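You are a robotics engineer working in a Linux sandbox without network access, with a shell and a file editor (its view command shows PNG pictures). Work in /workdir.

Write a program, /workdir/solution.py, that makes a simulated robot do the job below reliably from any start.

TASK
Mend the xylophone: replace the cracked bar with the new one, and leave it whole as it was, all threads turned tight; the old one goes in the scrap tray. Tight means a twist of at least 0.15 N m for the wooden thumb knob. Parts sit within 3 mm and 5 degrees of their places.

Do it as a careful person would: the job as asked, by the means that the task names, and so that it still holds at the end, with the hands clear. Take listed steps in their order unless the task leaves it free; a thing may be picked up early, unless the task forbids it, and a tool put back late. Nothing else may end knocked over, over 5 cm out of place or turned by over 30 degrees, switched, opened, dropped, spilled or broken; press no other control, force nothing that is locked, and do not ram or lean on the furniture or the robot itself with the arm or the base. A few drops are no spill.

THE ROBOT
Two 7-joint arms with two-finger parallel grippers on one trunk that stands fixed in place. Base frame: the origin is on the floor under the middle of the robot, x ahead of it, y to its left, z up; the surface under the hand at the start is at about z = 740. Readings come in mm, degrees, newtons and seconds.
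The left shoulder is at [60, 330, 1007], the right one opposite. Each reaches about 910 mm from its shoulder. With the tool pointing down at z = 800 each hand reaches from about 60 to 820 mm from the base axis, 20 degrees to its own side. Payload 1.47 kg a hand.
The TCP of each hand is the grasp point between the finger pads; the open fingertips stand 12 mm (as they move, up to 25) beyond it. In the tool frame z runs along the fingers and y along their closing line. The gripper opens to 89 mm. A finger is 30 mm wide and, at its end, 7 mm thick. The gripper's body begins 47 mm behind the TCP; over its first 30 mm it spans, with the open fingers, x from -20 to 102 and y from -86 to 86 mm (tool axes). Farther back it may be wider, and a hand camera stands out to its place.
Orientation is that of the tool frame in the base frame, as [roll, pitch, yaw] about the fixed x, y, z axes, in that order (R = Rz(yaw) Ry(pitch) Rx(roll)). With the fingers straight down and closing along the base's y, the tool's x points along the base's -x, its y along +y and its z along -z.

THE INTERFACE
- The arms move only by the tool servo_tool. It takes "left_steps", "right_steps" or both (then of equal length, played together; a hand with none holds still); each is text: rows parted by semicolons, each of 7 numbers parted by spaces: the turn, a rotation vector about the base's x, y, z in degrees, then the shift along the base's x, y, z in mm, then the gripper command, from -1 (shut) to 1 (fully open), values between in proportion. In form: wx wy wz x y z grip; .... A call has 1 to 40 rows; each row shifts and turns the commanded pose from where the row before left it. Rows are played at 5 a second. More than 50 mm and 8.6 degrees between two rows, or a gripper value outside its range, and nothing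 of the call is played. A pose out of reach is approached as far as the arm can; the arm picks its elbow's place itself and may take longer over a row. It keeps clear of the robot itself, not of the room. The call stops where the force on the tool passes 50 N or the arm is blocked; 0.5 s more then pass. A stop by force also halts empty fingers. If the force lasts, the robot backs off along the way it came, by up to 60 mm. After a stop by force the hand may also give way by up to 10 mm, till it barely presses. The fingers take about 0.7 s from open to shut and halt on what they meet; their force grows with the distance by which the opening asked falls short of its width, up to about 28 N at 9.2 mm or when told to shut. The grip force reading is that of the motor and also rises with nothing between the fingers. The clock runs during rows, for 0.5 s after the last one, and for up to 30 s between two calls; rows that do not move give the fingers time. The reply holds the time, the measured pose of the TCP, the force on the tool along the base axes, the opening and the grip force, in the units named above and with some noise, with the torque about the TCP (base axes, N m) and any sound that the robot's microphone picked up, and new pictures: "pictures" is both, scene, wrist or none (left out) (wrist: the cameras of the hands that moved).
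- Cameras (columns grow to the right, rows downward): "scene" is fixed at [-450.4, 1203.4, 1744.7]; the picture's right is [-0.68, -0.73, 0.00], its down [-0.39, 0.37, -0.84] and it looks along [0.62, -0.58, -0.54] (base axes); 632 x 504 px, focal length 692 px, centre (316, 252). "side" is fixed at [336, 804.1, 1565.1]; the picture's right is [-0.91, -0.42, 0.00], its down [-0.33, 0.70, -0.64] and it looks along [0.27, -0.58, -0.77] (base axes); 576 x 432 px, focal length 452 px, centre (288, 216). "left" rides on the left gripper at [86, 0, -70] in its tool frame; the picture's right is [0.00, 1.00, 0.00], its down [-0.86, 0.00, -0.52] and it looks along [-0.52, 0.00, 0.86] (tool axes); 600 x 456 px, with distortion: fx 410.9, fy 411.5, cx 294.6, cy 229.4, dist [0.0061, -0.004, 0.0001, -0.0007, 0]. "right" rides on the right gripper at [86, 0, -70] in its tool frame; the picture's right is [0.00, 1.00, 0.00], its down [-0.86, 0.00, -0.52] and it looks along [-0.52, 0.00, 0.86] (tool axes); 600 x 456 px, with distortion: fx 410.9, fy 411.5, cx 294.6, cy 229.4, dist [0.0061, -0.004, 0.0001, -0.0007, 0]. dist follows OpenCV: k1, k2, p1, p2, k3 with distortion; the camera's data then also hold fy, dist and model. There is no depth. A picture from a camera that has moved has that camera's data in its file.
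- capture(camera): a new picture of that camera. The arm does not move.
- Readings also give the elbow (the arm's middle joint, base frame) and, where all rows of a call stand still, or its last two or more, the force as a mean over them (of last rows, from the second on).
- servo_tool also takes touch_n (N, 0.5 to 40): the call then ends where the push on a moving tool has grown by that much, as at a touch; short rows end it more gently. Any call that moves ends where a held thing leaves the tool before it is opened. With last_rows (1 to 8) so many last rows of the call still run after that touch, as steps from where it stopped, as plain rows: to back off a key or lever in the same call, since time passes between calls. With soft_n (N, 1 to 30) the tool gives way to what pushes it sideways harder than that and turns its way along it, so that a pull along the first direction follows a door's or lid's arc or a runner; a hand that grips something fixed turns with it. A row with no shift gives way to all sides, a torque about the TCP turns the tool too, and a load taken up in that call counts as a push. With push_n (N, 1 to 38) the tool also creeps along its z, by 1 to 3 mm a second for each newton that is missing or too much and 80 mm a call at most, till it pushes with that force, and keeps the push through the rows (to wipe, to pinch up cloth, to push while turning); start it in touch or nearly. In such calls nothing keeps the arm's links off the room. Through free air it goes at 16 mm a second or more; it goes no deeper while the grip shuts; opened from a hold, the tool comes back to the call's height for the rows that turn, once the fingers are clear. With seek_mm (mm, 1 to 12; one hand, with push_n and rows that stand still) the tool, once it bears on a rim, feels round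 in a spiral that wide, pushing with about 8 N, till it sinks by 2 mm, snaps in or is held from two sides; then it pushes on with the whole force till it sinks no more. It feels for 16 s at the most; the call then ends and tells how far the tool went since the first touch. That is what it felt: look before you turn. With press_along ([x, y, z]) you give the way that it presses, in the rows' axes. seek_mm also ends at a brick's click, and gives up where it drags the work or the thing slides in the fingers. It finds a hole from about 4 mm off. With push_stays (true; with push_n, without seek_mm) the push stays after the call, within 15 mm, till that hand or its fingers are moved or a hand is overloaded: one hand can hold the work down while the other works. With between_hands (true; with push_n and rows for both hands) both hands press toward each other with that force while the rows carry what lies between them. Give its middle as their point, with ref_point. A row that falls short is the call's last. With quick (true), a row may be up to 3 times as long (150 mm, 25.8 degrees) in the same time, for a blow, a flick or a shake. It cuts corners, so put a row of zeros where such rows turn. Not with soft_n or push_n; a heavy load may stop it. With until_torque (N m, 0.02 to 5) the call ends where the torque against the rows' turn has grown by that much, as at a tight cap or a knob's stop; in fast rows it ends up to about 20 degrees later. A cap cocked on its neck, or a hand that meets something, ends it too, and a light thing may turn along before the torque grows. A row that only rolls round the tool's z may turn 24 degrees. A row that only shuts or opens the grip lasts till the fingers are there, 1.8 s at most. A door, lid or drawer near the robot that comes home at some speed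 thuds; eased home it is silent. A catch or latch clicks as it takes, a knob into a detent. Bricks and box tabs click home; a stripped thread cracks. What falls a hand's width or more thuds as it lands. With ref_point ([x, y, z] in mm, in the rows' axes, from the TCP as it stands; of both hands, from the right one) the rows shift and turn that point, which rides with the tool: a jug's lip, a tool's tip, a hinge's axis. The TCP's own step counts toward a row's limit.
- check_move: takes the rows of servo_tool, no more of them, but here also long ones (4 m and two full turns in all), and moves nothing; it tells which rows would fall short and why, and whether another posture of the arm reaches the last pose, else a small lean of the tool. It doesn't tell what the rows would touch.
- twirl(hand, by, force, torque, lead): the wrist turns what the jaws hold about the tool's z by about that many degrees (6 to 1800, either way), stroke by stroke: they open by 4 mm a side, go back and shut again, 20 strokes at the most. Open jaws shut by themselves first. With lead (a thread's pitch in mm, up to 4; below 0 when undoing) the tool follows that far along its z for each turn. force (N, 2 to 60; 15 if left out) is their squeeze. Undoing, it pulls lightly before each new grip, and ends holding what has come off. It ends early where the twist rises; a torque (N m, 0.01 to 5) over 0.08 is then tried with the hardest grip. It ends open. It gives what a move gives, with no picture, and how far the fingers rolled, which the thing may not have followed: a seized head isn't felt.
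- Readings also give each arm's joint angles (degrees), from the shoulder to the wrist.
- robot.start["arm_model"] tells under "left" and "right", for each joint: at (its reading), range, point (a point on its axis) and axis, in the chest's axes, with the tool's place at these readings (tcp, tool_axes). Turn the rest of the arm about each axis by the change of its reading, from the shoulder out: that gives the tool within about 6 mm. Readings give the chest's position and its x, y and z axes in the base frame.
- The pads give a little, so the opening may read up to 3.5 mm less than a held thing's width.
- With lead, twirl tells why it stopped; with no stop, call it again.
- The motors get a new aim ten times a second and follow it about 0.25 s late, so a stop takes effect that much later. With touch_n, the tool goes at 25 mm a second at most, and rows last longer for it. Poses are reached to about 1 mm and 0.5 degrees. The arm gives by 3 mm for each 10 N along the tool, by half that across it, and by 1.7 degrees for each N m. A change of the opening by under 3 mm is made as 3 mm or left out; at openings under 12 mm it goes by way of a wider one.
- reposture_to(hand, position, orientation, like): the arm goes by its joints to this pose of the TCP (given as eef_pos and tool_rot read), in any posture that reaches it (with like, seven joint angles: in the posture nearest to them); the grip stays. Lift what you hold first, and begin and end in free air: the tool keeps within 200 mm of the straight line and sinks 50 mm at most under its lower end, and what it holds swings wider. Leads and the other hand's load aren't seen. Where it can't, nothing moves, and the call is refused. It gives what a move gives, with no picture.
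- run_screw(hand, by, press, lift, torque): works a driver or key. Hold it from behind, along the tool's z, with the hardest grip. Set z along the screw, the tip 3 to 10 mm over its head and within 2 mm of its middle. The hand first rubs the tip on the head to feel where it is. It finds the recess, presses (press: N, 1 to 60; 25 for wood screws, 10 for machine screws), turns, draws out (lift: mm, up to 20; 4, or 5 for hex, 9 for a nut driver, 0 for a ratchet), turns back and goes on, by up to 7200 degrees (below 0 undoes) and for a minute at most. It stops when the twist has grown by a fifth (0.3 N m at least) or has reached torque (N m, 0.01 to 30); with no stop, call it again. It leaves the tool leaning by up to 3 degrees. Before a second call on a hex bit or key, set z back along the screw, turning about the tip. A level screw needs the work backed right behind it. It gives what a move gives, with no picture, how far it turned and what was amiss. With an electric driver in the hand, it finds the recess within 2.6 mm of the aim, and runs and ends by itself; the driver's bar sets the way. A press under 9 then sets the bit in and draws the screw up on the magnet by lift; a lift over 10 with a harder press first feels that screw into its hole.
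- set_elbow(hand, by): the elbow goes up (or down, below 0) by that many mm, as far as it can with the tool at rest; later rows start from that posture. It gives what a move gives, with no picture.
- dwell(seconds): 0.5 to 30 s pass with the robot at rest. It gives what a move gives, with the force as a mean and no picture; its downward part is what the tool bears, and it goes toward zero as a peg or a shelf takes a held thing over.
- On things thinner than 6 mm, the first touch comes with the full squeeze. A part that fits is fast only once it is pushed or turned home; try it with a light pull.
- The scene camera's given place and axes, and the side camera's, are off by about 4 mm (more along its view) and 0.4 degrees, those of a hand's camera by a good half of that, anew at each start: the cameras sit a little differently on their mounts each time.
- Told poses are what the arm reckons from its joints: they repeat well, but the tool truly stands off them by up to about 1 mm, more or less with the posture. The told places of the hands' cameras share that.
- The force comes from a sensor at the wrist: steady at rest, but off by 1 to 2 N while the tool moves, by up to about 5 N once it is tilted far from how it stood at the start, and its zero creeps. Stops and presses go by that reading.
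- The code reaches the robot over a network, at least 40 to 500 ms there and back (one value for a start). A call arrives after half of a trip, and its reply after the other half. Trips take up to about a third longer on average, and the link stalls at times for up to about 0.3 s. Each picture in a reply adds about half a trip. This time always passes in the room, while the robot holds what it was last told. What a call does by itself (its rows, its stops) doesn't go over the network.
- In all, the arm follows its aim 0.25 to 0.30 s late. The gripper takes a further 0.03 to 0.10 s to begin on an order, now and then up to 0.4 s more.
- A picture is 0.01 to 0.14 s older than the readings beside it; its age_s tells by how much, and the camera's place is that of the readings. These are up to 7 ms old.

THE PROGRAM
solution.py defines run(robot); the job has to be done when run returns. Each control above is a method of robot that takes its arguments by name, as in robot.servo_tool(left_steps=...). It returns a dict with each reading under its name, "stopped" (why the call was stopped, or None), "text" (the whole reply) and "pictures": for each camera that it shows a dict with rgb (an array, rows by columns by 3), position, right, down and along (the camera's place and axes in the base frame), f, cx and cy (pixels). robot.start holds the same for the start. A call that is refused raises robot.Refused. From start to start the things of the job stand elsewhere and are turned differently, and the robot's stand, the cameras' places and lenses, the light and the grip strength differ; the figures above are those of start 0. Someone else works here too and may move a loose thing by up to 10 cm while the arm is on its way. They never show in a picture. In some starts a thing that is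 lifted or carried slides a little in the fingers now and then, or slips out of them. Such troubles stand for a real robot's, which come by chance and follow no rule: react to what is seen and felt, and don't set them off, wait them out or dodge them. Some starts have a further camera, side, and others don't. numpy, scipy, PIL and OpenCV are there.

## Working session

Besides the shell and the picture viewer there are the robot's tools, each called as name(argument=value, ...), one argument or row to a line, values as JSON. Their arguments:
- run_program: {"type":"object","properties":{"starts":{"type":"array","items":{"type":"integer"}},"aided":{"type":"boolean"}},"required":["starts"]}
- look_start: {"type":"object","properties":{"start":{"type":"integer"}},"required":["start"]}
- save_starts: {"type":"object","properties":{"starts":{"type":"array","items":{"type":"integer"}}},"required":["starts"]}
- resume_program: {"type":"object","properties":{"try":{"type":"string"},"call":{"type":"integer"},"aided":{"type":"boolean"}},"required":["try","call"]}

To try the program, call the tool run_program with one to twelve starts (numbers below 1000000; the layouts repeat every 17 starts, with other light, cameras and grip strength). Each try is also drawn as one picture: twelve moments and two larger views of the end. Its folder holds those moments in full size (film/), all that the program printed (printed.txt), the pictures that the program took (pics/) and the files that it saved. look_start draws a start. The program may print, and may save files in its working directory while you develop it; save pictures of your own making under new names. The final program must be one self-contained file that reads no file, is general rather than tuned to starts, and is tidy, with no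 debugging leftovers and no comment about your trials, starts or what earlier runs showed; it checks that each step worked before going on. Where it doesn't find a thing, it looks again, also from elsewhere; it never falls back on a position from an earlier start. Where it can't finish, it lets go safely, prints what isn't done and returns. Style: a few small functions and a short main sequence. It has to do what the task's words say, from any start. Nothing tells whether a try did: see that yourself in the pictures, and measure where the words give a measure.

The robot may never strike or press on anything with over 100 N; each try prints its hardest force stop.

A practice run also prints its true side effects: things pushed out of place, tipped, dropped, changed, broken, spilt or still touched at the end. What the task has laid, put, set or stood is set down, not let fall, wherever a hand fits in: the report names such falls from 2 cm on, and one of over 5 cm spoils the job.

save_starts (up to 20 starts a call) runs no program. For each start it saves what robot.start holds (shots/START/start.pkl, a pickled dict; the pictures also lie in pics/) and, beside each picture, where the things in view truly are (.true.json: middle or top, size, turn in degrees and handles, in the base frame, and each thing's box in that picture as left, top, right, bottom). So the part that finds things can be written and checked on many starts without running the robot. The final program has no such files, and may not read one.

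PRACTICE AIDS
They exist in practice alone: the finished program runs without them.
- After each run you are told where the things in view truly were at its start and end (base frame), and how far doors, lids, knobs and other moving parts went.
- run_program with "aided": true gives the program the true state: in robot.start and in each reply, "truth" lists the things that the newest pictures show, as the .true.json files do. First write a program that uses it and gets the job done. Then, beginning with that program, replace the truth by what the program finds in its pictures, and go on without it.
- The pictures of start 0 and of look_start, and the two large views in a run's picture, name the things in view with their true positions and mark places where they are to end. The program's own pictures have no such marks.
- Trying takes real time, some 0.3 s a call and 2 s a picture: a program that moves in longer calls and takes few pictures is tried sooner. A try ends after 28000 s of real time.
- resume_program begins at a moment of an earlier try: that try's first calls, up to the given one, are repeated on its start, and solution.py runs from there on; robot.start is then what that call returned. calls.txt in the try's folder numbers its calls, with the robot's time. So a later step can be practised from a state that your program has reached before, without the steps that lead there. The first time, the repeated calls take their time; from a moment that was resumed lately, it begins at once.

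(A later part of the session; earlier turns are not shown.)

View /workdir/dev/a.jpg

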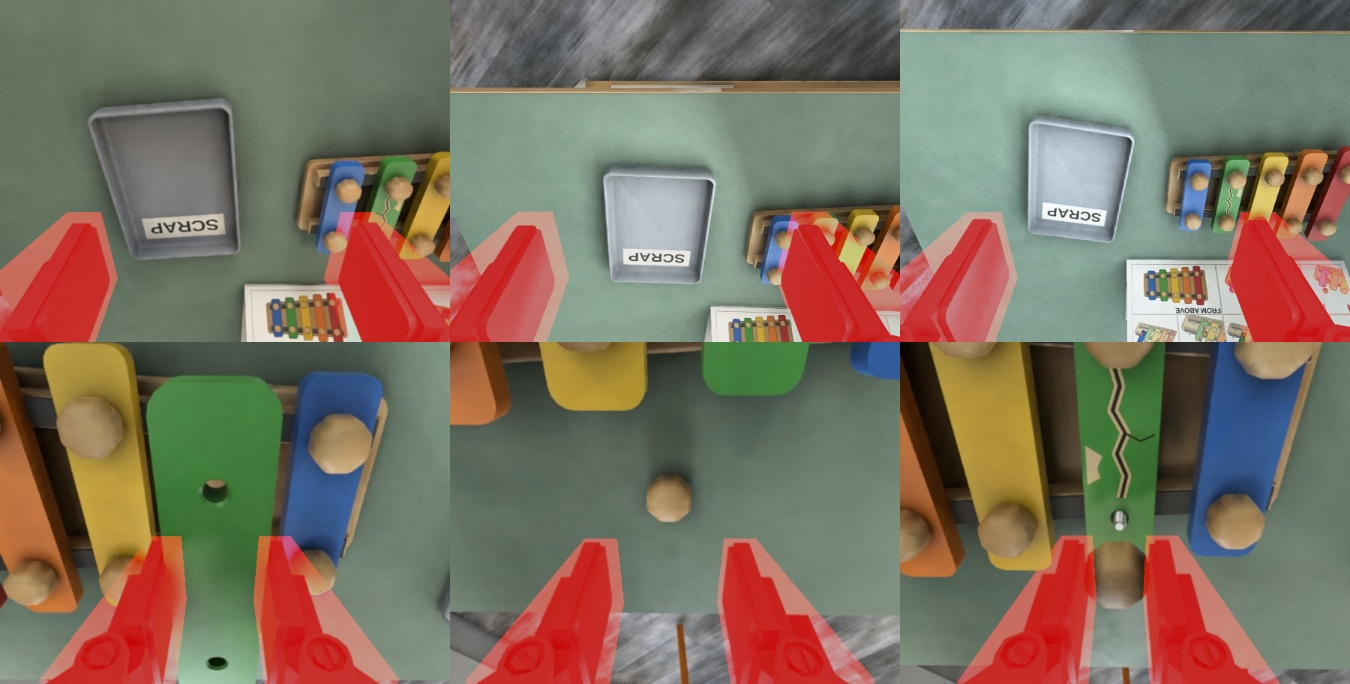

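```bash
cd /workdir && wc -l dev/main.py && sed -n 1,400p dev/main.py
```

```text
794 dev/main.py
"""Mend the xylophone: undo the two knobs of the cracked green bar, scrap it, fit the new bar,
and screw the knobs tight again.

Lengths are in mm and angles in degrees. A pose is (x, y, z, roll, pitch, yaw) in the base frame.
A bar's own x runs along it. A hand with all angles zero points down, its camera on the far side.
"""
from collections import namedtuple

import cv2
import numpy as np
from scipy.optimize import least_squares
from scipy.spatial.transform import Rotation

TABLE = 740.0
BAR_WIDTH, BAR_HEIGHT, BAR_PITCH, BAR_LEVEL = 34.0, 12.0, 54.0, TABLE + 36
STUD_X, STUD_TOP = 40.3, 14.0       # from the middle of the green bar
KNOB_WIDTH, KNOB_HEIGHT = 24.5, 17.0
THREAD_PITCH, THREAD_LENGTH = 1.0, 6.0
TIGHT, TIGHT_AIM = 0.17, 0.22       # N m; the least that is accepted, and what is aimed at
FINGER = 25.0                       # the nearly shut fingertips stand so far beyond the TCP
KNOB_GRIP = FINGER + 2              # TCP over a knob's foot
STROKE = 288.0                      # one wrist stroke: eight of a knob's ten facets
REACH = 705.0                       # shoulder to the point WRIST behind the TCP, with a margin
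WRIST = 247.0
CARRY = BAR_LEVEL + 30              # the underside of a carried thing clears the knobs

# A colour is a stretch in the plane (log R/G, log B/G), from glaring to shaded.
COLOURS = {
    "red": [(0.5, -0.02), (1.1, -0.08)],
    "orange": [(0.36, -0.4), (0.62, -0.85)],
    "yellow": [(0.12, -0.55), (0.18, -1.3)],
    "green": [(-0.27, -0.32), (-0.6, -0.68)],
    "blue": [(-0.22, 0.26), (-0.7, 0.62)],
    "wood": [(0.13, -0.24), (0.32, -0.48)],
    "grey": [(-0.1, 0.12), (0.12, -0.05)],
}

# Every thing is one or more slabs with round corners, side by side along its own y.
Slab = namedtuple("Slab", "colour y length width height corner holes", defaults=[()])
SOUND_BARS = [Slab(colour, slot * BAR_PITCH, length, BAR_WIDTH, BAR_HEIGHT, 8) for colour, slot, length
              in [("red", 3, 172), ("orange", 2, 161), ("yellow", 1, 150), ("blue", -1, 128)]]
GREEN_BAR = [Slab("green", 0, 139, BAR_WIDTH, BAR_HEIGHT, 8, (-STUD_X, STUD_X))]
KNOB = [Slab("wood", 0, KNOB_WIDTH, KNOB_WIDTH, 9, KNOB_WIDTH / 2)]
TRAY = [Slab("grey", 0, 210, 150, 25, 12)]


class Unfinished(Exception):
    """A step of the job could not be done."""


# ---------------------------------------------------------------- geometry

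def turn(roll=0.0, pitch=0.0, yaw=0.0):
    return Rotation.from_euler("xyz", [roll, pitch, yaw], degrees=True)


def place(pose, points):
    """Points of a thing, in the base frame."""
    return turn(*pose[3:]).apply(points) + pose[:3]


def local(pose, points):
    """Points of the base frame, in a thing's own."""
    return turn(*pose[3:]).inv().apply(np.reshape(points, (-1, 3)) - pose[:3]).reshape(np.shape(points))


def beside(pose, x=0.0, y=0.0, z=0.0):
    return np.array([*place(pose, [x, y, z]), *pose[3:]])


def level(position, z, yaw=0.0, lean=0.0):
    return np.array([position[0], position[1], z, 0, -lean, yaw])


def raised(pose, height):
    return pose + [0, 0, height, 0, 0, 0]


def apart(one, other):
    return np.hypot(*np.subtract(one[:2], other[:2]))


def outside(slab, x, y):
    """Signed distance from a slab's outline."""
    dx = np.abs(x) - slab.length / 2 + slab.corner
    dy = np.abs(y - slab.y) - slab.width / 2 + slab.corner
    return np.hypot(np.maximum(dx, 0), np.maximum(dy, 0)) + np.minimum(np.maximum(dx, dy), 0) - slab.corner


def outline(slab):
    """Points round a slab at its middle height, about 2 mm apart, and their outward normals."""
    a, b = slab.length / 2 - slab.corner, slab.width / 2 - slab.corner
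    rows = [(x, y, angle + 90 * quarter) for quarter, (x, y) in enumerate([(a, b), (-a, b), (-a, -b), (a, -b)])
            for angle in range(5, 90, 10)]
    rows += [(x, y, 90 * np.sign(y)) for x in np.arange(1 - a, a, 2) for y in (b, -b)]
    rows += [(x, y, 90 - 90 * np.sign(x)) for y in np.arange(1 - b, b, 2) for x in (a, -a)]
    x, y, angle = np.array(rows).T
    normals = np.stack([np.cos(np.radians(angle)), np.sin(np.radians(angle)), 0 * x], -1)
    return np.stack([x, y + slab.y, 0 * x], -1) + slab.corner * normals, normals


# ---------------------------------------------------------------- seeing

class View:
    """A picture as (log R/G, log B/G, log G), with its camera. `mount` corrects the told camera pose."""

    def __init__(self, picture, mount=np.zeros(6)):
        logs = np.log(cv2.GaussianBlur(picture["rgb"].astype(np.float32), (0, 0), 0.7) + 12)
        self.image = np.dstack([logs[..., [0, 2]] - logs[..., [1]], logs[..., 1]])
        self.axes = np.array([picture["right"], picture["down"], picture["along"]])
        self.position = np.array(picture["position"])
        self.focus = np.array([picture["f"], picture.get("fy", picture["f"])])
        self.centre = np.array([picture["cx"], picture["cy"]])
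        self.dist = picture.get("dist", np.zeros(5))
        self.mount = mount

    def pixels(self, points):
        seen = place(self.mount, (points.reshape(-1, 3) - self.position) @ self.axes.T)
        x, y = np.clip(seen[:, :2] / np.maximum(seen[:, 2:], 1e-3), -1.5, 1.5).T
        k1, k2, p1, p2, k3 = self.dist
        r2 = x * x + y * y
        radial = 1 + r2 * (k1 + r2 * (k2 + r2 * k3))
        bent = np.stack([x * radial + 2 * p1 * x * y + p2 * (r2 + 2 * x * x),
                         y * radial + 2 * p2 * x * y + p1 * (r2 + 2 * y * y)], -1)
        return (bent * self.focus + self.centre).reshape(*points.shape[:-1], 2)

    def sample(self, pixels):
        """The image at a 2-D array of pixels; NaN outside the picture."""
        return cv2.remap(self.image, pixels.astype(np.float32), None, cv2.INTER_LINEAR, borderValue=[np.nan] * 3)

    def hide(self, points):
        """Blank out what lies behind a body with these corners."""
        hull = cv2.convexHull(self.pixels(points).astype(np.int32))
        self.image[cv2.fillConvexPoly(np.zeros(self.image.shape[:2], np.uint8), hull, 1) > 0] = np.nan

    def from_above(self, middle, radius, cell):
        """A square grid of points on the level of `middle`, and what is seen at them."""
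        span = int(radius / cell)
        x, y = np.mgrid[-span:span + 1, -span:span + 1] * cell
        points = np.dstack([x, y, 0 * x]) + middle[:3]
        return points, self.sample(self.pixels(points))


def likeness(samples, colour):
    """1 where the colour is met, 0 where it is not, NaN where nothing is seen."""
    pale, deep = np.array(COLOURS[colour], np.float32)
    share = np.clip((samples[..., :2] - pale) @ (deep - pale) / np.sum((deep - pale) ** 2), 0, 1)
    miss = np.linalg.norm(samples[..., :2] - pale - share[..., None] * (deep - pale), axis=-1)
    return np.clip((0.12 + 0.2 * share * np.linalg.norm(deep - pale) - miss) / 0.06, 0, 1)


def match(view, slabs, middle, radius, yaws, possible):
    """The place near `middle` where the picture looks most like the thing: a pose and a score up to 1."""
    size = max(np.hypot(slab.length / 2, abs(slab.y) + slab.width / 2) for slab in slabs) + 12
    cell = max(2.0, (size + radius) / 100)
    points, seen = view.from_above(middle, size + radius, cell)
    maps = [np.nan_to_num(2 * likeness(seen, slab.colour) - 1).astype(np.float32) for slab in slabs]
    allowed = (np.linalg.norm(points - middle[:3], axis=-1) <= radius) & possible(points)
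    u, v = np.mgrid[-int(size / cell):int(size / cell) + 1, -int(size / cell):int(size / cell) + 1] * cell
    found = []
    for yaw in yaws:
        c, s = np.cos(np.radians(yaw)), np.sin(np.radians(yaw))
        score = 0
        for slab, met in zip(slabs, maps):
            gap = outside(slab, c * u + s * v, c * v - s * u)
            within, around = (cv2.filter2D(met, -1, (part / part.sum()).astype(np.float32))
                              for part in (gap < 0, (gap > 2) & (gap < 12)))
            score = score + allowed * np.sqrt(np.maximum(within, 0) * np.maximum(-around, 0)) / len(slabs)
        at = np.unravel_index(score.argmax(), score.shape)
        found.append((np.array([*points[at], 0, 0, yaw]), score[at]))
    return max(found, key=lambda each: each[1])


def scan(view, pose, points, normals, reach, colour):
    """Seek an edge along each normal: the end of `colour`, or with none a step into the dark.

    Returns the points and normals that have one, its pixels, and its normals in the picture.
    """
    at = view.pixels(place(pose, points))
    along = view.pixels(place(pose, points + np.cross([0, 0, 0.1], normals))) - at
    across = along[:, ::-1] * [1, -1] / (np.linalg.norm(along, axis=1, keepdims=True) + 1e-9)
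    scale = np.sum(across * (view.pixels(place(pose, points + normals)) - at), axis=1)
    across *= np.sign(scale)[:, None]
    width = int(np.clip(reach * np.median(np.abs(scale)), 3, 40)) + 4
    steps = np.arange(-width, width + 1)
    profile = view.sample(at[:, None] + steps[:, None] * across[:, None])
    inner, change = profile[:, :-4], profile[:, 4:] - profile[:, :-4]
    step = np.linalg.norm(change[..., :2], axis=-1) if colour else np.maximum(-change[..., 2], 0)
    gain = np.nan_to_num(step * likeness(inner, colour) if colour else step)
    peak = gain.argmax(axis=1)
    near = np.clip(peak, 2, gain.shape[1] - 3)[:, None] + np.arange(-2, 3)
    weight = np.take_along_axis(step, near, 1) ** 4 + 1e-12
    shift = np.sum(weight * steps[near + 2], axis=1) / weight.sum(axis=1)
    good = (gain.max(axis=1) > 0.1) & (peak == near[:, 2]) & np.isfinite(shift)
    return points[good], normals[good], (at + shift[:, None] * across)[good], across[good]


def edges(view, slabs, pose, reach):
    """Scan the slabs' silhouettes and the rims of their holes."""
    found = []
    for slab in slabs:
        points, normals = outline(slab)
        facing = np.sum((local(pose, view.position) - points) * normals, axis=1) > 0
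        points[:, 2] = np.where(facing, -1, 1) * slab.height / 2
        found.append(scan(view, pose, points, normals, reach, slab.colour))
        for x in slab.holes:
            points, normals = outline(Slab(None, slab.y, 7.5, 7.5, 0, 3.75))
            found.append(scan(view, pose, points + [x, 0, slab.height / 2 - 0.9], -normals, min(reach, 3), None))
    return [np.concatenate(column) for column in zip(*found)]


def fit(views, slabs, pose, freedom, mount_freedom=0.0):
    """Fit the pose, and the camera's mount if it is free, to the edges; freedoms are expected errors.

    Returns the pose, the mount and the support: the edge points met, in the worst view and direction.
    """
    start = np.concatenate([pose, views[0].mount, [0]])
    spread = np.concatenate([freedom, np.broadcast_to(mount_freedom, 6), [0.2]])
    guess = np.zeros(13)

    def misses(guess):
        state = start + guess * spread
        for view, (points, _, pixels, across) in zip(views, seen):
            view.mount = state[6:12]
            yield np.sum((view.pixels(place(state[:6], points)) - pixels) * across, axis=1) + state[12]

    def cost(guess):
        miss = 0.5 * np.concatenate(list(misses(guess))) / noise
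        return np.concatenate([miss / np.hypot(1, miss), guess])

    for reach, noise in ((9, 6), (5, 2.5), (2.5, 1), (1.5, 0.6), (1.5, 0.6)):
        seen = [edges(view, slabs, (start + guess * spread)[:6], reach) for view in views]
        guess = least_squares(cost, guess, max_nfev=20).x
    support = min(np.sum(normals[np.abs(miss) < 1.5, :2] ** 2, axis=0).min()
                  for miss, (_, normals, _, _) in zip(misses(guess), seen))
    state = start + guess * spread
    return state[:6], state[6:12], support


class Thing:
    """Something to be found: its shape, where it was last seen, and where it cannot be."""

    def __init__(self, name, slabs, z, yaws, least_score, freedom):
        self.name, self.slabs, self.z, self.yaws = name, slabs, z, yaws
        self.least_score, self.freedom = least_score, freedom
        self.pose, self.far_limit, self.not_near = None, np.inf, []

    def covers(self, points, margin):
        x, y, _ = np.moveaxis(local(self.pose, points), -1, 0)
        return np.min([outside(slab, x, y) for slab in self.slabs], axis=0) < margin

    def possible(self, points):
        taken = [other.covers(points, margin) for other, margin in self.not_near if other.pose is not None]
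        return ~np.any([points[..., 0] > self.far_limit, *taken], axis=0)

    def spot(self, views):
        """A rough pose from pictures of the whole table, or None."""
        pose, score = max((match(view, self.slabs, level([550, 0], self.z), 700, self.yaws, self.possible)
                           for view in views), key=lambda each: each[1])
        return pose if score > self.least_score else None

    def measure(self, view, near):
        """An exact pose from a close picture, or None."""
        pose, score = match(view, self.slabs, level(near, self.z), 130, self.yaws, self.possible)
        if score < self.least_score:
            return None
        pose, _, support = fit([view], self.slabs, pose, self.freedom)
        return pose if support > 8 else None


# ---------------------------------------------------------------- moving

class Hand:
    """One arm with its gripper and its camera."""

    def __init__(self, robot, side):
        self.robot, self.side, self.reply = robot, side, robot.start
        self.jaws, self.mount = 1.0, np.zeros(6)
        model = robot.start["arm_model"][side]
        self.shoulder = np.add(robot.start["chest position"], model["point"][0])
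        self.wrist_sense = -np.sign(np.dot(model["axis"][6], model["tool_axes"][2]))

    def read(self, name):
        return np.array(self.reply[f"{self.side}_{name}"], float)

    @property
    def pose(self):
        angles = (turn(*self.read("tool_rot")) * turn(roll=180)).as_euler("xyz", degrees=True)
        return np.concatenate([self.read("eef_pos"), angles])

    @property
    def wound(self):
        """How far the wrist is turned from the middle of its range, counted like yaw."""
        return self.wrist_sense * self.read("joint angles")[6]

    def wound_to(self, pose, angle):
        """The pose, with the yaw at which the wrist is wound so far."""
        return np.array([*pose[:5], self.pose[5] - self.wound + angle])

    def swing_to(self, yaw):
        """The turn to that yaw that keeps the wrist in its range."""
        return (yaw - self.pose[5] + self.wound + 180) % 360 - 180 - self.wound

    def shortfall(self, pose):
        return np.linalg.norm(place(pose, [0, 0, WRIST]) - self.shoulder) - REACH

    def within_reach(self, pose):
        inward = np.array([*(self.shoulder - pose[:3])[:2], 0, 0, 0, 0]) / apart(self.shoulder, pose)
        nearer = (pose + step * inward for step in range(0, 900, 3))
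        return next((each for each in nearer if self.shortfall(each) < 0), pose)

    def carrying(self, held, goal):
        """The hand's pose that brings a thing, held at one pose, to another."""
        rotation = turn(*goal[3:]) * turn(*held[3:]).inv() * turn(*self.pose[3:])
        return np.array([*place(goal, local(held, self.pose[:3])), *rotation.as_euler("xyz", degrees=True)])

    def holds(self, width):
        return self.jaws == -1 and abs(self.read("opening") - width) < 3.5

    def look(self, picture=None):
        """The hand camera's view, without the fingers."""
        view = View(picture or self.robot.capture(camera=self.side)["pictures"][self.side], self.mount)
        half = self.read("opening") / 2
        tip = FINGER + 3 - 12 * (half / 44.5) ** 2
        section = [(half - 2, -tip), (half + 10, -tip), (half + 24, 30), (half - 2, 30)]
        for side in (1, -1):
            view.hide(place(self.pose, [(x, side * y, z) for x in (-17, 17) for y, z in section]))
        return view

    def row(self, turning=(0, 0, 0), shift=(0, 0, 0)):
        return [*turning, *shift, self.jaws]

    def jaw_rows(self, opening):
        self.jaws = opening / 44.5 - 1
        return [self.row()]

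    def rise_rows(self, height, pace=25.0):
        count = int(abs(height) / pace) + 1
        return [self.row(shift=(0, 0, height / count))] * count

    def spin_rows(self, angle, pace=23.5, lead=0.0):
        count = int(abs(angle) / pace) + 1
        return [self.row((0, 0, angle / count), (0, 0, lead * angle / 360 / count))] * count

    def play(self, rows, still=1, **limits):
        """Run the rows and then some at rest; False if a touch, a twist or a force ended them early."""
        rows = rows + [self.row()] * still
        for first in range(0, len(rows), 40):
            steps = "; ".join(" ".join(f"{value:.3f}" for value in row) for row in rows[first:first + 40])
            self.reply = self.robot.servo_tool(**{f"{self.side}_steps": steps}, **limits)
            if self.reply["stopped"]:
                return False
        return True

    def open(self, opening):
        self.play(self.jaw_rows(opening), still=0)

    def shut(self):
        self.open(0)

    def go(self, goal, pace=40.0):
        """Move in a straight line."""
        start = self.pose
        way = np.array([*(goal - start)[:5], self.swing_to(goal[5])])
        count = int(max(np.linalg.norm(way[:3]) / pace, np.linalg.norm(way[3:]) / 7.5)) + 1
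        turns = [turn(*(start + way * step / count)[3:]) for step in range(count + 1)]
        self.play([self.row((after * before.inv()).as_rotvec(degrees=True), way[:3] / count)
                   for before, after in zip(turns, turns[1:])])

    def settle(self, goal):
        """Go there, and mend what the arm stands off by."""
        for _ in range(3):
            self.go(goal)
            if apart(self.pose, goal) < 0.7:
                return

    def feel(self, z):
        """Sink or rise to that height, or till something resists; returns the way that is left."""
        self.play(self.rise_rows(z - self.pose[2], pace=2.5), still=0, touch_n=3)
        return abs(self.pose[2] - z)

    def clear(self, z=TABLE + 120):
        if self.pose[2] < z - 3:
            self.play(self.rise_rows(z - self.pose[2]))

    def let_go(self, opening=40.0):
        self.open(opening)
        self.clear()

    def hover(self, target, height, lean=0.0):
        """Point the fingers at the target from that far off, and look."""
        self.clear()
        self.go(self.within_reach(beside(level(target, target[2], target[5], lean), z=height)))
        return self.look()

    def rest(self):
        self.clear()
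        self.go(level(self.shoulder + [290, np.sign(self.shoulder[1]) * 90, 0], TABLE + 260, self.pose[5]))

    def twist(self):
```

```bash
cd /workdir && sed -n 400,800p dev/main.py
```

```text
    def twist(self):
        """The torque about the vertical, as the mean of some readings at rest."""
        readings = []
        for _ in range(3):
            self.reply = self.robot.dwell(seconds=0.5)
            readings.append(self.read("torque")[2])
        return np.mean(readings)


# ---------------------------------------------------------------- finding

def places_to_look(hand, thing):
    """Where the thing was; then where the fixed cameras see it; then where the hand sees it from high up."""
    yield thing.pose
    for camera in sorted(set(hand.robot.start["pictures"]) - {"left", "right"}):
        yield thing.spot([View(hand.robot.capture(camera=camera)["pictures"][camera])])
    hand.open(89)
    for y in np.sign(hand.shoulder[1]) * np.arange(-250, 700, 220):
        hand.clear(TABLE + 320)
        yield thing.spot([hand.hover(level([600, y], TABLE), 340, lean=20)])


def find(hand, thing, height=100.0, lean=0.0):
    """Measure the thing's pose from right above it."""
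    for near in places_to_look(hand, thing):
        for _ in range(3):
            if near is None:
                break
            last, near = near, thing.measure(hand.hover(near, height, lean), near)
            if near is not None and apart(near, last) < 20:
                thing.pose = near
                return near
    raise Unfinished(f"the {thing.name} was not found")


def calibrate(hand, xylophone):
    """Learn how the hand's camera sits on its mount, from three sides of the xylophone."""
    for _ in range(3):
        middle = find(hand, xylophone, 120)
        views = [hand.hover(middle + [0, 0, 0, 0, 0, yaw], 110) for yaw in (70, -70, 0)]
        pose, mount, support = fit(views, SOUND_BARS, middle, [8, 8, 0.5, 0.1, 0.1, 4], [3, 3, 4, 0.4, 0.4, 0.4])
        if support > 15:
            xylophone.pose, hand.mount = pose, mount
            return
    raise Unfinished(f"the {hand.side} camera's pictures do not agree")


def free_spot(hand, wish):
    """The point of the bare table nearest to `wish` that has room for a knob and the fingers."""
    hand.open(89)
    points, seen = hand.hover(level(wish, TABLE), 200, lean=20).from_above(level(wish, TABLE), 200, 2.0)
    table = np.nanmedian(seen[70:130, 70:130, :2], axis=(0, 1))
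    bare = cv2.medianBlur((np.linalg.norm(seen[..., :2] - table, axis=-1) < 0.1).astype(np.uint8), 5)
    room = 2.0 * cv2.distanceTransform(bare, cv2.DIST_L2, 5)
    cost = np.linalg.norm(points[..., :2] - wish[:2], axis=-1) + 10 * np.maximum(45 - room, 0)
    return points.reshape(-1, 3)[cost.argmin()]


# ---------------------------------------------------------------- bars

def bar_grip(bar, lean=0.0, deeper=0.0):
    """The hand's pose on a bar's middle, with the fingers' lowest corner just over its underside."""
    tips = place(bar, [0, 0, 1.5 - BAR_HEIGHT / 2 + 15 * np.sin(np.radians(lean)) - deeper])
    return beside(np.array([*tips, bar[3], bar[4] - lean, bar[5]]), z=FINGER)


def least_lean(hand, bars):
    """The least lean with which the hand reaches a bar at all these poses."""
    return next((lean for lean in range(0, 30, 2)
                 if all(hand.shortfall(bar_grip(bar, lean)) < 0 for bar in bars)), 30)


def grip_bar(hand, bar, lean=0.0, deeper=0.0):
    grip = bar_grip(bar, lean, deeper)
    hand.open(40)
    hand.settle(raised(grip, 22 + deeper))
    if hand.feel(grip[2]) > deeper + 3:
        return False
    hand.shut()
    return hand.holds(BAR_WIDTH)


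def lift_bar(hand, bar):
    """Raise the gripped bar to the carrying height; False if it sticks or slips away."""
    return hand.feel(hand.pose[2] + CARRY + BAR_HEIGHT / 2 - bar[2]) < 5 and hand.holds(BAR_WIDTH)


def lay_bar(hand, goal):
    """Carry the held bar on a level, and set it down with the hand at `goal`."""
    hand.go(raised(goal, hand.pose[2] - goal[2]), pace=25)
    if hand.holds(BAR_WIDTH):
        hand.feel(goal[2] - 8)


def seat_bar(hand, xylophone, offset):
    """Line the held bar's holes up with the studs by eye, and lower it; `offset` is its place in the hand."""
    holes = np.array([[-STUD_X, 0, 0], [STUD_X, 0, 0]])
    held = beside(hand.pose, *offset)
    for _ in range(5):
        hand.go(hand.carrying(held, raised(xylophone.pose, CARRY + BAR_HEIGHT / 2 - BAR_LEVEL)), pace=25)
        if not hand.holds(BAR_WIDTH):
            return False
        view = hand.look()
        held, _, support = fit([view], GREEN_BAR, beside(hand.pose, *offset), [4, 1, 4, 0.3, 3, 1])
        slot = xylophone.measure(view, xylophone.pose)
        if slot is None or support < 8:
            return False
        offset, xylophone.pose = local(hand.pose, held[:3]), slot
        miss = np.abs(place(held, holes) - place(slot, holes))[:, :2].max()
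        if miss < 0.7:
            break
    return miss < 2 and hand.feel(hand.pose[2] + slot[2] - held[2] - 3) < 6


# ---------------------------------------------------------------- knobs

def knob_grip(xylophone, x):
    """The hand's pose on the seated knob at x."""
    foot = place(xylophone.pose, [x, 0, BAR_HEIGHT / 2])
    return level(foot, foot[2] + KNOB_GRIP)


def regrip(hand, pose):
    """Open the fingers round the knob, and wind the wrist to that pose."""
    hand.play(hand.jaw_rows(35) + hand.spin_rows(hand.swing_to(pose[5])))
    hand.go(pose)


def bears_pull(hand, rows, idle):
    """Run the rows, then pull lightly; True if a thread holds against it."""
    hand.play(rows + hand.rise_rows(2.5), still=3)
    return hand.read("ft_force")[2] - idle < -1.5


def unscrew(hand, grip):
    """Turn a knob off its stud; True when it ends loose in the fingers."""
    grip = hand.wound_to(grip, -STROKE / 2)
    hand.open(35)
    hand.settle(raised(grip, 28))
    if hand.feel(grip[2]) > 3:
        return False
    for stroke in range(1, 14):
        idle = hand.read("ft_force")[2]
        threaded = bears_pull(hand, hand.jaw_rows(0) + hand.spin_rows(STROKE, lead=THREAD_PITCH), idle)
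        if not threaded or not hand.holds(KNOB_WIDTH):
            return hand.holds(KNOB_WIDTH)
        regrip(hand, raised(grip, min(stroke * THREAD_PITCH * STROKE / 360, THREAD_LENGTH)))
    return False


def stand_knob(hand, spot):
    """Carry the held knob to a spot on the table and set it down."""
    hand.clear(CARRY + KNOB_GRIP)
    hand.go(level(spot, hand.pose[2], hand.pose[5]), pace=25)
    hand.go(level(spot, TABLE + KNOB_GRIP + 14, hand.pose[5]), pace=20)
    if hand.holds(KNOB_WIDTH):
        hand.feel(TABLE + KNOB_GRIP - 2)
    hand.let_go()


def pick_knob(hand, pose):
    """Take a knob off the table, pinching it crosswise first so that it sits on the wrist's axis."""
    grip = hand.wound_to(level(pose, TABLE + KNOB_GRIP), STROKE / 2 - 90)
    hand.open(40)
    hand.settle(raised(grip, 22))
    if hand.feel(grip[2]) > 3:
        return False
    hand.shut()
    hand.play(hand.jaw_rows(35) + hand.spin_rows(90))
    hand.shut()
    return hand.holds(KNOB_WIDTH)


def over_stud(hand, xylophone, x):
    """Carry the held knob over the stud at x, looking again till the xylophone is where it was thought."""
    hand.clear(CARRY + KNOB_GRIP)
    for _ in range(3):
        last = xylophone.pose
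        hand.go(hand.wound_to(level(knob_grip(xylophone, x), CARRY + KNOB_GRIP), STROKE / 2), pace=25)
        slot = xylophone.measure(hand.look(), last)
        if slot is None or not hand.holds(KNOB_WIDTH):
            return False
        xylophone.pose = slot
        if apart(slot, last) < 8:
            return True
    return False


def start_thread(hand, xylophone, x):
    """Press the held knob on the stud at x and give it a first stroke; True once it has caught."""
    for nudge in ((0, 0), (0, 0), (2, 0), (-2, 0), (0, 2), (0, -2)):
        if not over_stud(hand, xylophone, x):
            return False
        start = hand.wound_to(beside(knob_grip(xylophone, x), *nudge, THREAD_LENGTH), STROKE / 2)
        hand.settle(raised(start, 11))
        idle = hand.read("ft_force")[2]
        if hand.feel(start[2] - 4) > 1.5:
            stroke = hand.rise_rows(-2) + hand.spin_rows(-STROKE, lead=THREAD_PITCH) + hand.rise_rows(2)
            if bears_pull(hand, stroke, idle):
                return True
    return False


def tighten(hand, idle):
    """Turn the seated knob on in small steps till it bears the full twist, or the pads slip."""
    if hand.wound < -60:
        regrip(hand, hand.pose + [0, 0, 0, 0, 0, 108])
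        hand.shut()
    best = 0
    for _ in range(28):
        hand.play(hand.spin_rows(-3), still=2)
        if hand.read("torque")[2] - idle > max(best, TIGHT):
            best = max(best, hand.twist() - idle)
        if best > TIGHT_AIM:
            break
    return best > TIGHT


def screw_down(hand, grip):
    """Run the started knob down its stud to the seated pose `grip`, and tighten it."""
    grip = hand.wound_to(level(hand.pose, grip[2]), STROKE / 2)
    for stroke in range(1, 14):
        left = max(THREAD_LENGTH - stroke * THREAD_PITCH * STROKE / 360, 0)
        regrip(hand, raised(grip, left))
        idle = hand.read("torque")[2]
        hand.shut()
        turning = hand.spin_rows(-STROKE, 23.5 if left > 1.5 else 6, THREAD_PITCH)
        if not hand.play(turning, until_torque=0.08) and tighten(hand, idle):
            return left < 2.5
    return False


# ---------------------------------------------------------------- the job

class Job:
    """The left hand does the work; the right one scraps the cracked bar where it reaches better."""

    def __init__(self, robot):
        self.robot, self.left, self.right = robot, Hand(robot, "left"), Hand(robot, "right")
        any_way = range(-90, 90, 6)
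        self.xylophone = Thing("xylophone", SOUND_BARS, BAR_LEVEL, range(-40, 41, 4), 0.15, [8, 8, 0.1, 0.05, 0.05, 4])
        self.new = Thing("new bar", GREEN_BAR, TABLE + 25, any_way, 0.4, [8, 8, 15, 0.3, 3, 4])
        self.old = Thing("cracked bar", GREEN_BAR, TABLE + 25, any_way, 0.4, [8, 8, 15, 0.3, 3, 4])
        self.tray = Thing("scrap tray", TRAY, TABLE + 12, any_way, 0.45, [10, 10, 1, 0.1, 0.1, 5])
        self.knobs = {x: Thing("knob", KNOB, TABLE + 8, [0], 0.6, [4, 4, 0.1, 0.1, 0.1, 0.1]) for x in (-STUD_X, STUD_X)}
        self.new.not_near, self.old.not_near = [(self.old, 15)], [(self.new, 15)]
        self.tray.not_near = [(self.new, 70)]
        for x, knob in self.knobs.items():
            knob.not_near = [(self.xylophone, 12), (self.knobs[-x], 5)]
        self.slid = np.zeros(6)

    def survey(self):
        """Find the things, and keep every search clear of the card behind the xylophone."""
        views = [hand.look(self.robot.start["pictures"][hand.side]) for hand in (self.left, self.right)]
        views.append(View(self.robot.start["pictures"]["scene"]))
        self.xylophone.pose = self.xylophone.spot(views)
        self.right.rest()
        calibrate(self.left, self.xylophone)
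        self.old.pose = self.xylophone.pose
        for thing in (self.new, self.old, self.tray, *self.knobs.values()):
            thing.far_limit = self.xylophone.pose[0] + 125
        self.new.pose = self.new.spot(views)
        find(self.left, self.new)
        self.tray.pose = self.tray.spot(views)

    def slide(self, shift):
        """Slide the xylophone over the table by its yellow bar."""
        yellow = beside(self.xylophone.pose, y=BAR_PITCH)
        if grip_bar(self.left, yellow, least_lean(self.left, [yellow, yellow + shift])):
            self.left.go(self.left.pose + shift, pace=4)
            self.xylophone.pose = self.xylophone.pose + shift
            self.slid += shift
        self.left.let_go()

    def draw_near(self):
        """Measure the xylophone, and slide it nearer if its far stud is out of reach."""
        for _ in range(4):
            far = beside(find(self.left, self.xylophone), x=STUD_X, z=50)
            if self.left.shortfall(far) < 3:
                return
            self.slide(self.left.within_reach(far) - far)
        raise Unfinished("the xylophone is out of reach")

    def slide_back(self):
        for _ in range(3):
            if self.slid.any():
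                find(self.left, self.xylophone)
                self.slide(-self.slid)

    def take_off_knob(self, x):
        """Unscrew the knob at x and stand it on the table before the xylophone."""
        hand, knob = self.left, self.knobs[x]
        for _ in range(3):
            self.draw_near()
            spot = free_spot(hand, place(self.xylophone.pose, [-130, 0.8 * x, 0]))
            self.draw_near()
            if unscrew(hand, knob_grip(self.xylophone, x)):
                stand_knob(hand, spot)
                knob.pose = level(spot, knob.z)
                find(hand, knob)
                return
            hand.let_go(35)
        raise Unfinished("a knob of the cracked bar does not come off")

    def scrap_place(self, hand):
        """Where this hand lays the cracked bar: in the tray's middle, or as far toward itself as there is room."""
        middle = level(self.tray.pose, TABLE + 10, self.tray.pose[5])
        if hand.shortfall(bar_grip(middle)) < 0:
            return middle
        return beside(middle, *np.sign(local(middle, hand.shoulder)) * [18, 25, 0])

    def scrap_old_bar(self):
        hand, old = self.left, self.old
        old.pose = find(hand, self.xylophone)
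        hand.open(89)
        find(hand, self.tray, 220, lean=20)
        hand = min(self.left, self.right, key=lambda each: least_lean(each, [old.pose, self.scrap_place(each)]))
        if hand is self.right:
            self.left.rest()
            calibrate(hand, self.xylophone)
        for _ in range(6):
            lean = least_lean(hand, [old.pose, self.scrap_place(hand)])
            pose = find(hand, old, lean=lean)
            if pose[2] < TABLE + 20 and self.tray.covers(place(pose, [[-65, 0, 0], [65, 0, 0]]), 0).all():
                return self.right.rest()
            if grip_bar(hand, pose, lean):
                goal = hand.carrying(pose, self.scrap_place(hand))
                if lift_bar(hand, pose):
                    lay_bar(hand, goal)
                    old.pose = self.scrap_place(hand)
            hand.let_go()
        raise Unfinished("the cracked bar does not get into the tray")

    def fit_new_bar(self):
        hand, new = self.left, self.new
        for _ in range(6):
            self.draw_near()
            pose = find(hand, new)
            if np.linalg.norm((pose - self.xylophone.pose)[:3]) < 3.5:
                return
            if grip_bar(hand, pose, deeper=5):
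                grip = hand.pose
                if lift_bar(hand, pose) and seat_bar(hand, self.xylophone, local(grip, pose[:3])):
                    new.pose = self.xylophone.pose
                elif hand.holds(BAR_WIDTH):
                    hand.clear(CARRY + 30)
                    lay_bar(hand, grip)
            hand.let_go()
        raise Unfinished("the new bar does not go onto its studs")

    def put_on_knob(self, x):
        """Screw the knob of the stud at x on again, tight."""
        hand, knob = self.left, self.knobs[x]
        for _ in range(5):
            self.draw_near()
            if pick_knob(hand, find(hand, knob)) and start_thread(hand, self.xylophone, x):
                knob.pose = None
                tight = screw_down(hand, knob_grip(self.xylophone, x))
                hand.let_go(35)
                if tight:
                    return
                self.take_off_knob(x)
            elif hand.holds(KNOB_WIDTH):
                stand_knob(hand, knob.pose)
            else:
                hand.let_go()
        raise Unfinished("a knob does not go onto its stud")

    def withdraw(self):
        """Set down whatever is still held, and take the hands clear."""
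        for hand in (self.left, self.right):
            if hand.jaws == -1:
                hand.feel(TABLE + FINGER)
                hand.open(hand.read("opening") + 6)
            hand.clear(TABLE + 200)


def run(robot):
    job = Job(robot)
    steps = [("finding the parts", job.survey),
             ("taking the near knob off", lambda: job.take_off_knob(-STUD_X)),
             ("taking the far knob off", lambda: job.take_off_knob(STUD_X)),
             ("scrapping the cracked bar", job.scrap_old_bar),
             ("fitting the new bar", job.fit_new_bar),
             ("screwing the far knob tight", lambda: job.put_on_knob(STUD_X)),
             ("screwing the near knob tight", lambda: job.put_on_knob(-STUD_X)),
             ("putting the xylophone back in its place", job.slide_back)]
    try:
        while steps:
            steps[0][1]()
            steps.pop(0)
        print("The xylophone is mended.")
    except (Unfinished, robot.Refused) as trouble:
        print(f"Stopped: {trouble}. Not done: {', '.join(name for name, _ in steps)}.")
    job.withdraw()
```

```bash
cd /workdir && cat dev/harness.py dev/build.sh dev/t8.py dev/ld.py dev/mont.py; ls runs; nproc
```

```text
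# ================= development harness (not part of the final program) =================
import pickle as _pk, functools as _ft, traceback as _tb
_log = open('log.txt', 'w')
_depth = [0]; _n = [0]
np.set_printoptions(precision=1, suppress=True, linewidth=200)
def _w(*a):
    _log.write(' ' * _depth[0] + ' '.join(str(x) for x in a) + '\n'); _log.flush()
def _short(v):
    if isinstance(v, Hand): return v.side
    if isinstance(v, Thing): return v.name
    if isinstance(v, View): return 'pic%d' % getattr(v, 'n', -1)
    if isinstance(v, Slab): return v.colour
    if isinstance(v, (list, tuple)): return '(' + ', '.join(_short(x) for x in v) + ')'
    if isinstance(v, (float, np.floating)): return '%.2f' % v
    if callable(v) or isinstance(v, (range, _Proxy, Job)): return '_'
    return ' '.join(str(v).split())[:90]
def _trace(f, enter=True):
    @_ft.wraps(f)
    def g(*a, **k):
        if enter: _w('>', f.__name__, _short(a), k or '')
        _depth[0] += 1
        try: r = f(*a, **k)
        finally: _depth[0] -= 1
        _w('<', f.__name__, '' if enter else _short(a[:2]), '=', _short(r))
        return r
    return g
class _Proxy:
    def __init__(s, r): s._r = r; s.start = r.start; s.Refused = r.Refused
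    def __getattr__(s, name):
        def call(**k):
            r = getattr(s._r, name)(**k); _n[0] += 1
            if name == 'capture':
                T = [(t['name'][:6], [int(c) for c in t['centre']], int(t['yaw']), t['tilt']) for t in r.get('truth') or []
                     if 'xylo' in t['name'] or 'new' in t['name'] or 'crack' in t['name'] or ('knob' in t['name'] and (t['centre'][2] != 790 or t['tilt']))]
                _w('#%d' % _n[0], 'capture', k['camera'], T or '')
            else:
                h = 'right' if 'right_steps' in k else 'left'
                rows = np.array([[float(x) for x in q.split()] for q in k[h + '_steps'].split(';')]) if name == 'servo_tool' else np.zeros((1, 7))
                _w('#%d' % _n[0], r['time'], name[:5], h[0], len(rows), 'd', *rows[:, [3, 4, 5, 2]].sum(0).round(1), '| p', *r[h + '_eef_pos'], 'r', *r[h + '_tool_rot'], 'J7', r[h + '_joint angles'][6],
                   'F', *r[h + '_ft_force'], 'T', r[h + '_torque'][2], 'op', r[h + '_opening'], ('STOP ' + r['stopped'][:110]) if r['stopped'] else '',
                   *[l for l in r['text'].split('\n') if 'sound' in l.lower() or 'hear' in l.lower()])
            return r
        return call
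_vi = View.__init__
def _vinit(s, *a, **k): _vi(s, *a, **k); s.n = _n[0]
View.__init__ = _vinit
for _name, _f in list(globals().items()):
    if callable(_f) and getattr(_f, '__module__', None) == __name__ and not isinstance(_f, type) and not _name.startswith('_'):
        if _name in ('match', 'fit', 'least_lean'): globals()[_name] = _trace(_f, False)
        elif _f.__code__.co_varnames[:1] in (('hand',), ('hands',)) and _name not in ('places_to_look', 'regrip', 'bears_pull'): globals()[_name] = _trace(_f)
for _name, _f in list(vars(Job).items()):
    if callable(_f) and _name[0] != '_' and _name != 'scrap_place': setattr(Job, _name, _trace(_f))
_run = run
def run(robot):
    try: _run(_Proxy(robot))
    except Exception as e: _w(_tb.format_exc()); print('CRASH', repr(e))
cd /workdir; cat dev/main.py dev/harness.py $1 > solution.py; python3 -c "import ast;ast.parse(open('solution.py').read())"
import sys,pickle,time; sys.path.insert(0,'dev')
from main import *
from kin import truth
np.set_printoptions(precision=0,suppress=True,linewidth=150)
class R: pass
ims=[]
for i in range(17):
    r=R(); r.start=pickle.load(open(f'shots/{i}/start.pkl','rb')); T=truth(i); j=Job(r); t0=time.time()
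    x=[t for t in T if 'xylo' in t['name']][0]; nb=[t for t in T if 'new' in t['name']][0]
    g=np.array(x['centre'])+turn(yaw=x['yaw']+90).apply([0,-54,0])
    views=[h.look(r.start['pictures'][h.side]) for h in (j.left,j.right)]+[View(r.start['pictures']['scene'])]
    j.old.pose=j.xylophone.pose=j.xylophone.spot(views)
    for t in (j.new,j.tray): t.far_limit=j.xylophone.pose[0]+125
    j.new.pose=j.new.spot(views); j.tray.pose=j.tray.spot(views)
    f=lambda p,c:(None if p is None else (p[:2]-c[:2],p[5]))
    print(i,f(j.xylophone.pose,g),f(j.new.pose,np.array(nb['centre'])),f(j.tray.pose,np.array(x['centre'])),[least_lean(h,[j.old.pose,j.scrap_place(h)]) for h in (j.left,j.right)],round(time.time()-t0,1))
    if i<3:
        im=r.start['pictures']['right']['rgb'][:,:,::-1].copy(); im[np.isnan(views[1].image[...,0]),2]=200; ims.append(im)
for f in ('007_start0/newover1','007_start0/parked','007_start0/heldknob'):
    d=pickle.load(open(f'runs/{f}.pkl','rb')); h=j.left; h.reply={'left_eef_pos':d['pos'],'left_tool_rot':Rotation.from_matrix(d['rot']).as_euler('xyz',degrees=True),'left_opening':d['opening']}
    v=h.look(d['pic']); im=d['pic']['rgb'][:,:,::-1].copy(); im[np.isnan(v.image[...,0]),2]=200; ims.append(im)
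cv2.imwrite('dev/a.jpg',cv2.resize(np.vstack([np.hstack(ims[:3]),np.hstack(ims[3:])]),None,fx=.75,fy=.75))
import json,cv2,numpy as np,glob
def pic(path):
    p=json.load(open(path.replace('.png','.json'))); p['rgb']=cv2.imread(path)[:,:,::-1].copy(); return p
def nth(run,k):
    """picture of the k-th capture (0-based) after the start"""
    return pic([f for f in sorted(glob.glob(run+'/pics/*.png')) if not f.split('/')[-1].startswith('000')][k])
def bycall(run,n):
    caps=[int(l.split()[0][1:]) for l in open(run+'/log.txt') if ' capture ' in l]
    return [f for f in sorted(glob.glob(run+'/pics/*.png')) if not f.split('/')[-1].startswith('000')][caps.index(n)]
import sys, cv2, numpy as np, pickle
out=sys.argv[1]; cols=int(sys.argv[2]); scale=float(sys.argv[3]); rot=int(sys.argv[4])
ims=[]
for f in sys.argv[5:]:
    im = pickle.load(open(f,'rb'))['pic']['rgb'][:,:,::-1].copy() if f.endswith('.pkl') else cv2.imread(f)
    if rot: im=im[::-1,::-1].copy()
    im=cv2.resize(im,(int(600*scale),int(456*scale)),interpolation=cv2.INTER_CUBIC if scale>1 else cv2.INTER_AREA)
    cv2.putText(im,'/'.join(f.split('/')[-3:]).replace('pics/','').replace('runs/',''),(5,18),0,0.55,(0,0,255),2)
    ims.append(im)
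while len(ims)%cols: ims.append(np.zeros_like(ims[0]))
cv2.imwrite(out,np.vstack([np.hstack(ims[r:r+cols]) for r in range(0,len(ims),cols)]))
002_start0
003_start0
004_start0
005_start1
005_start11
005_start13
005_start2
005_start3
005_start9
006_start0
007_start0
008_start0
009_start0
010_start1
010_start10
010_start2
010_start3
010_start4
010_start5
010_start6
010_start7
010_start8
010_start9
011_start0
012_start0
013_start0
013_start1
013_start13
013_start6
014_start6
2
```

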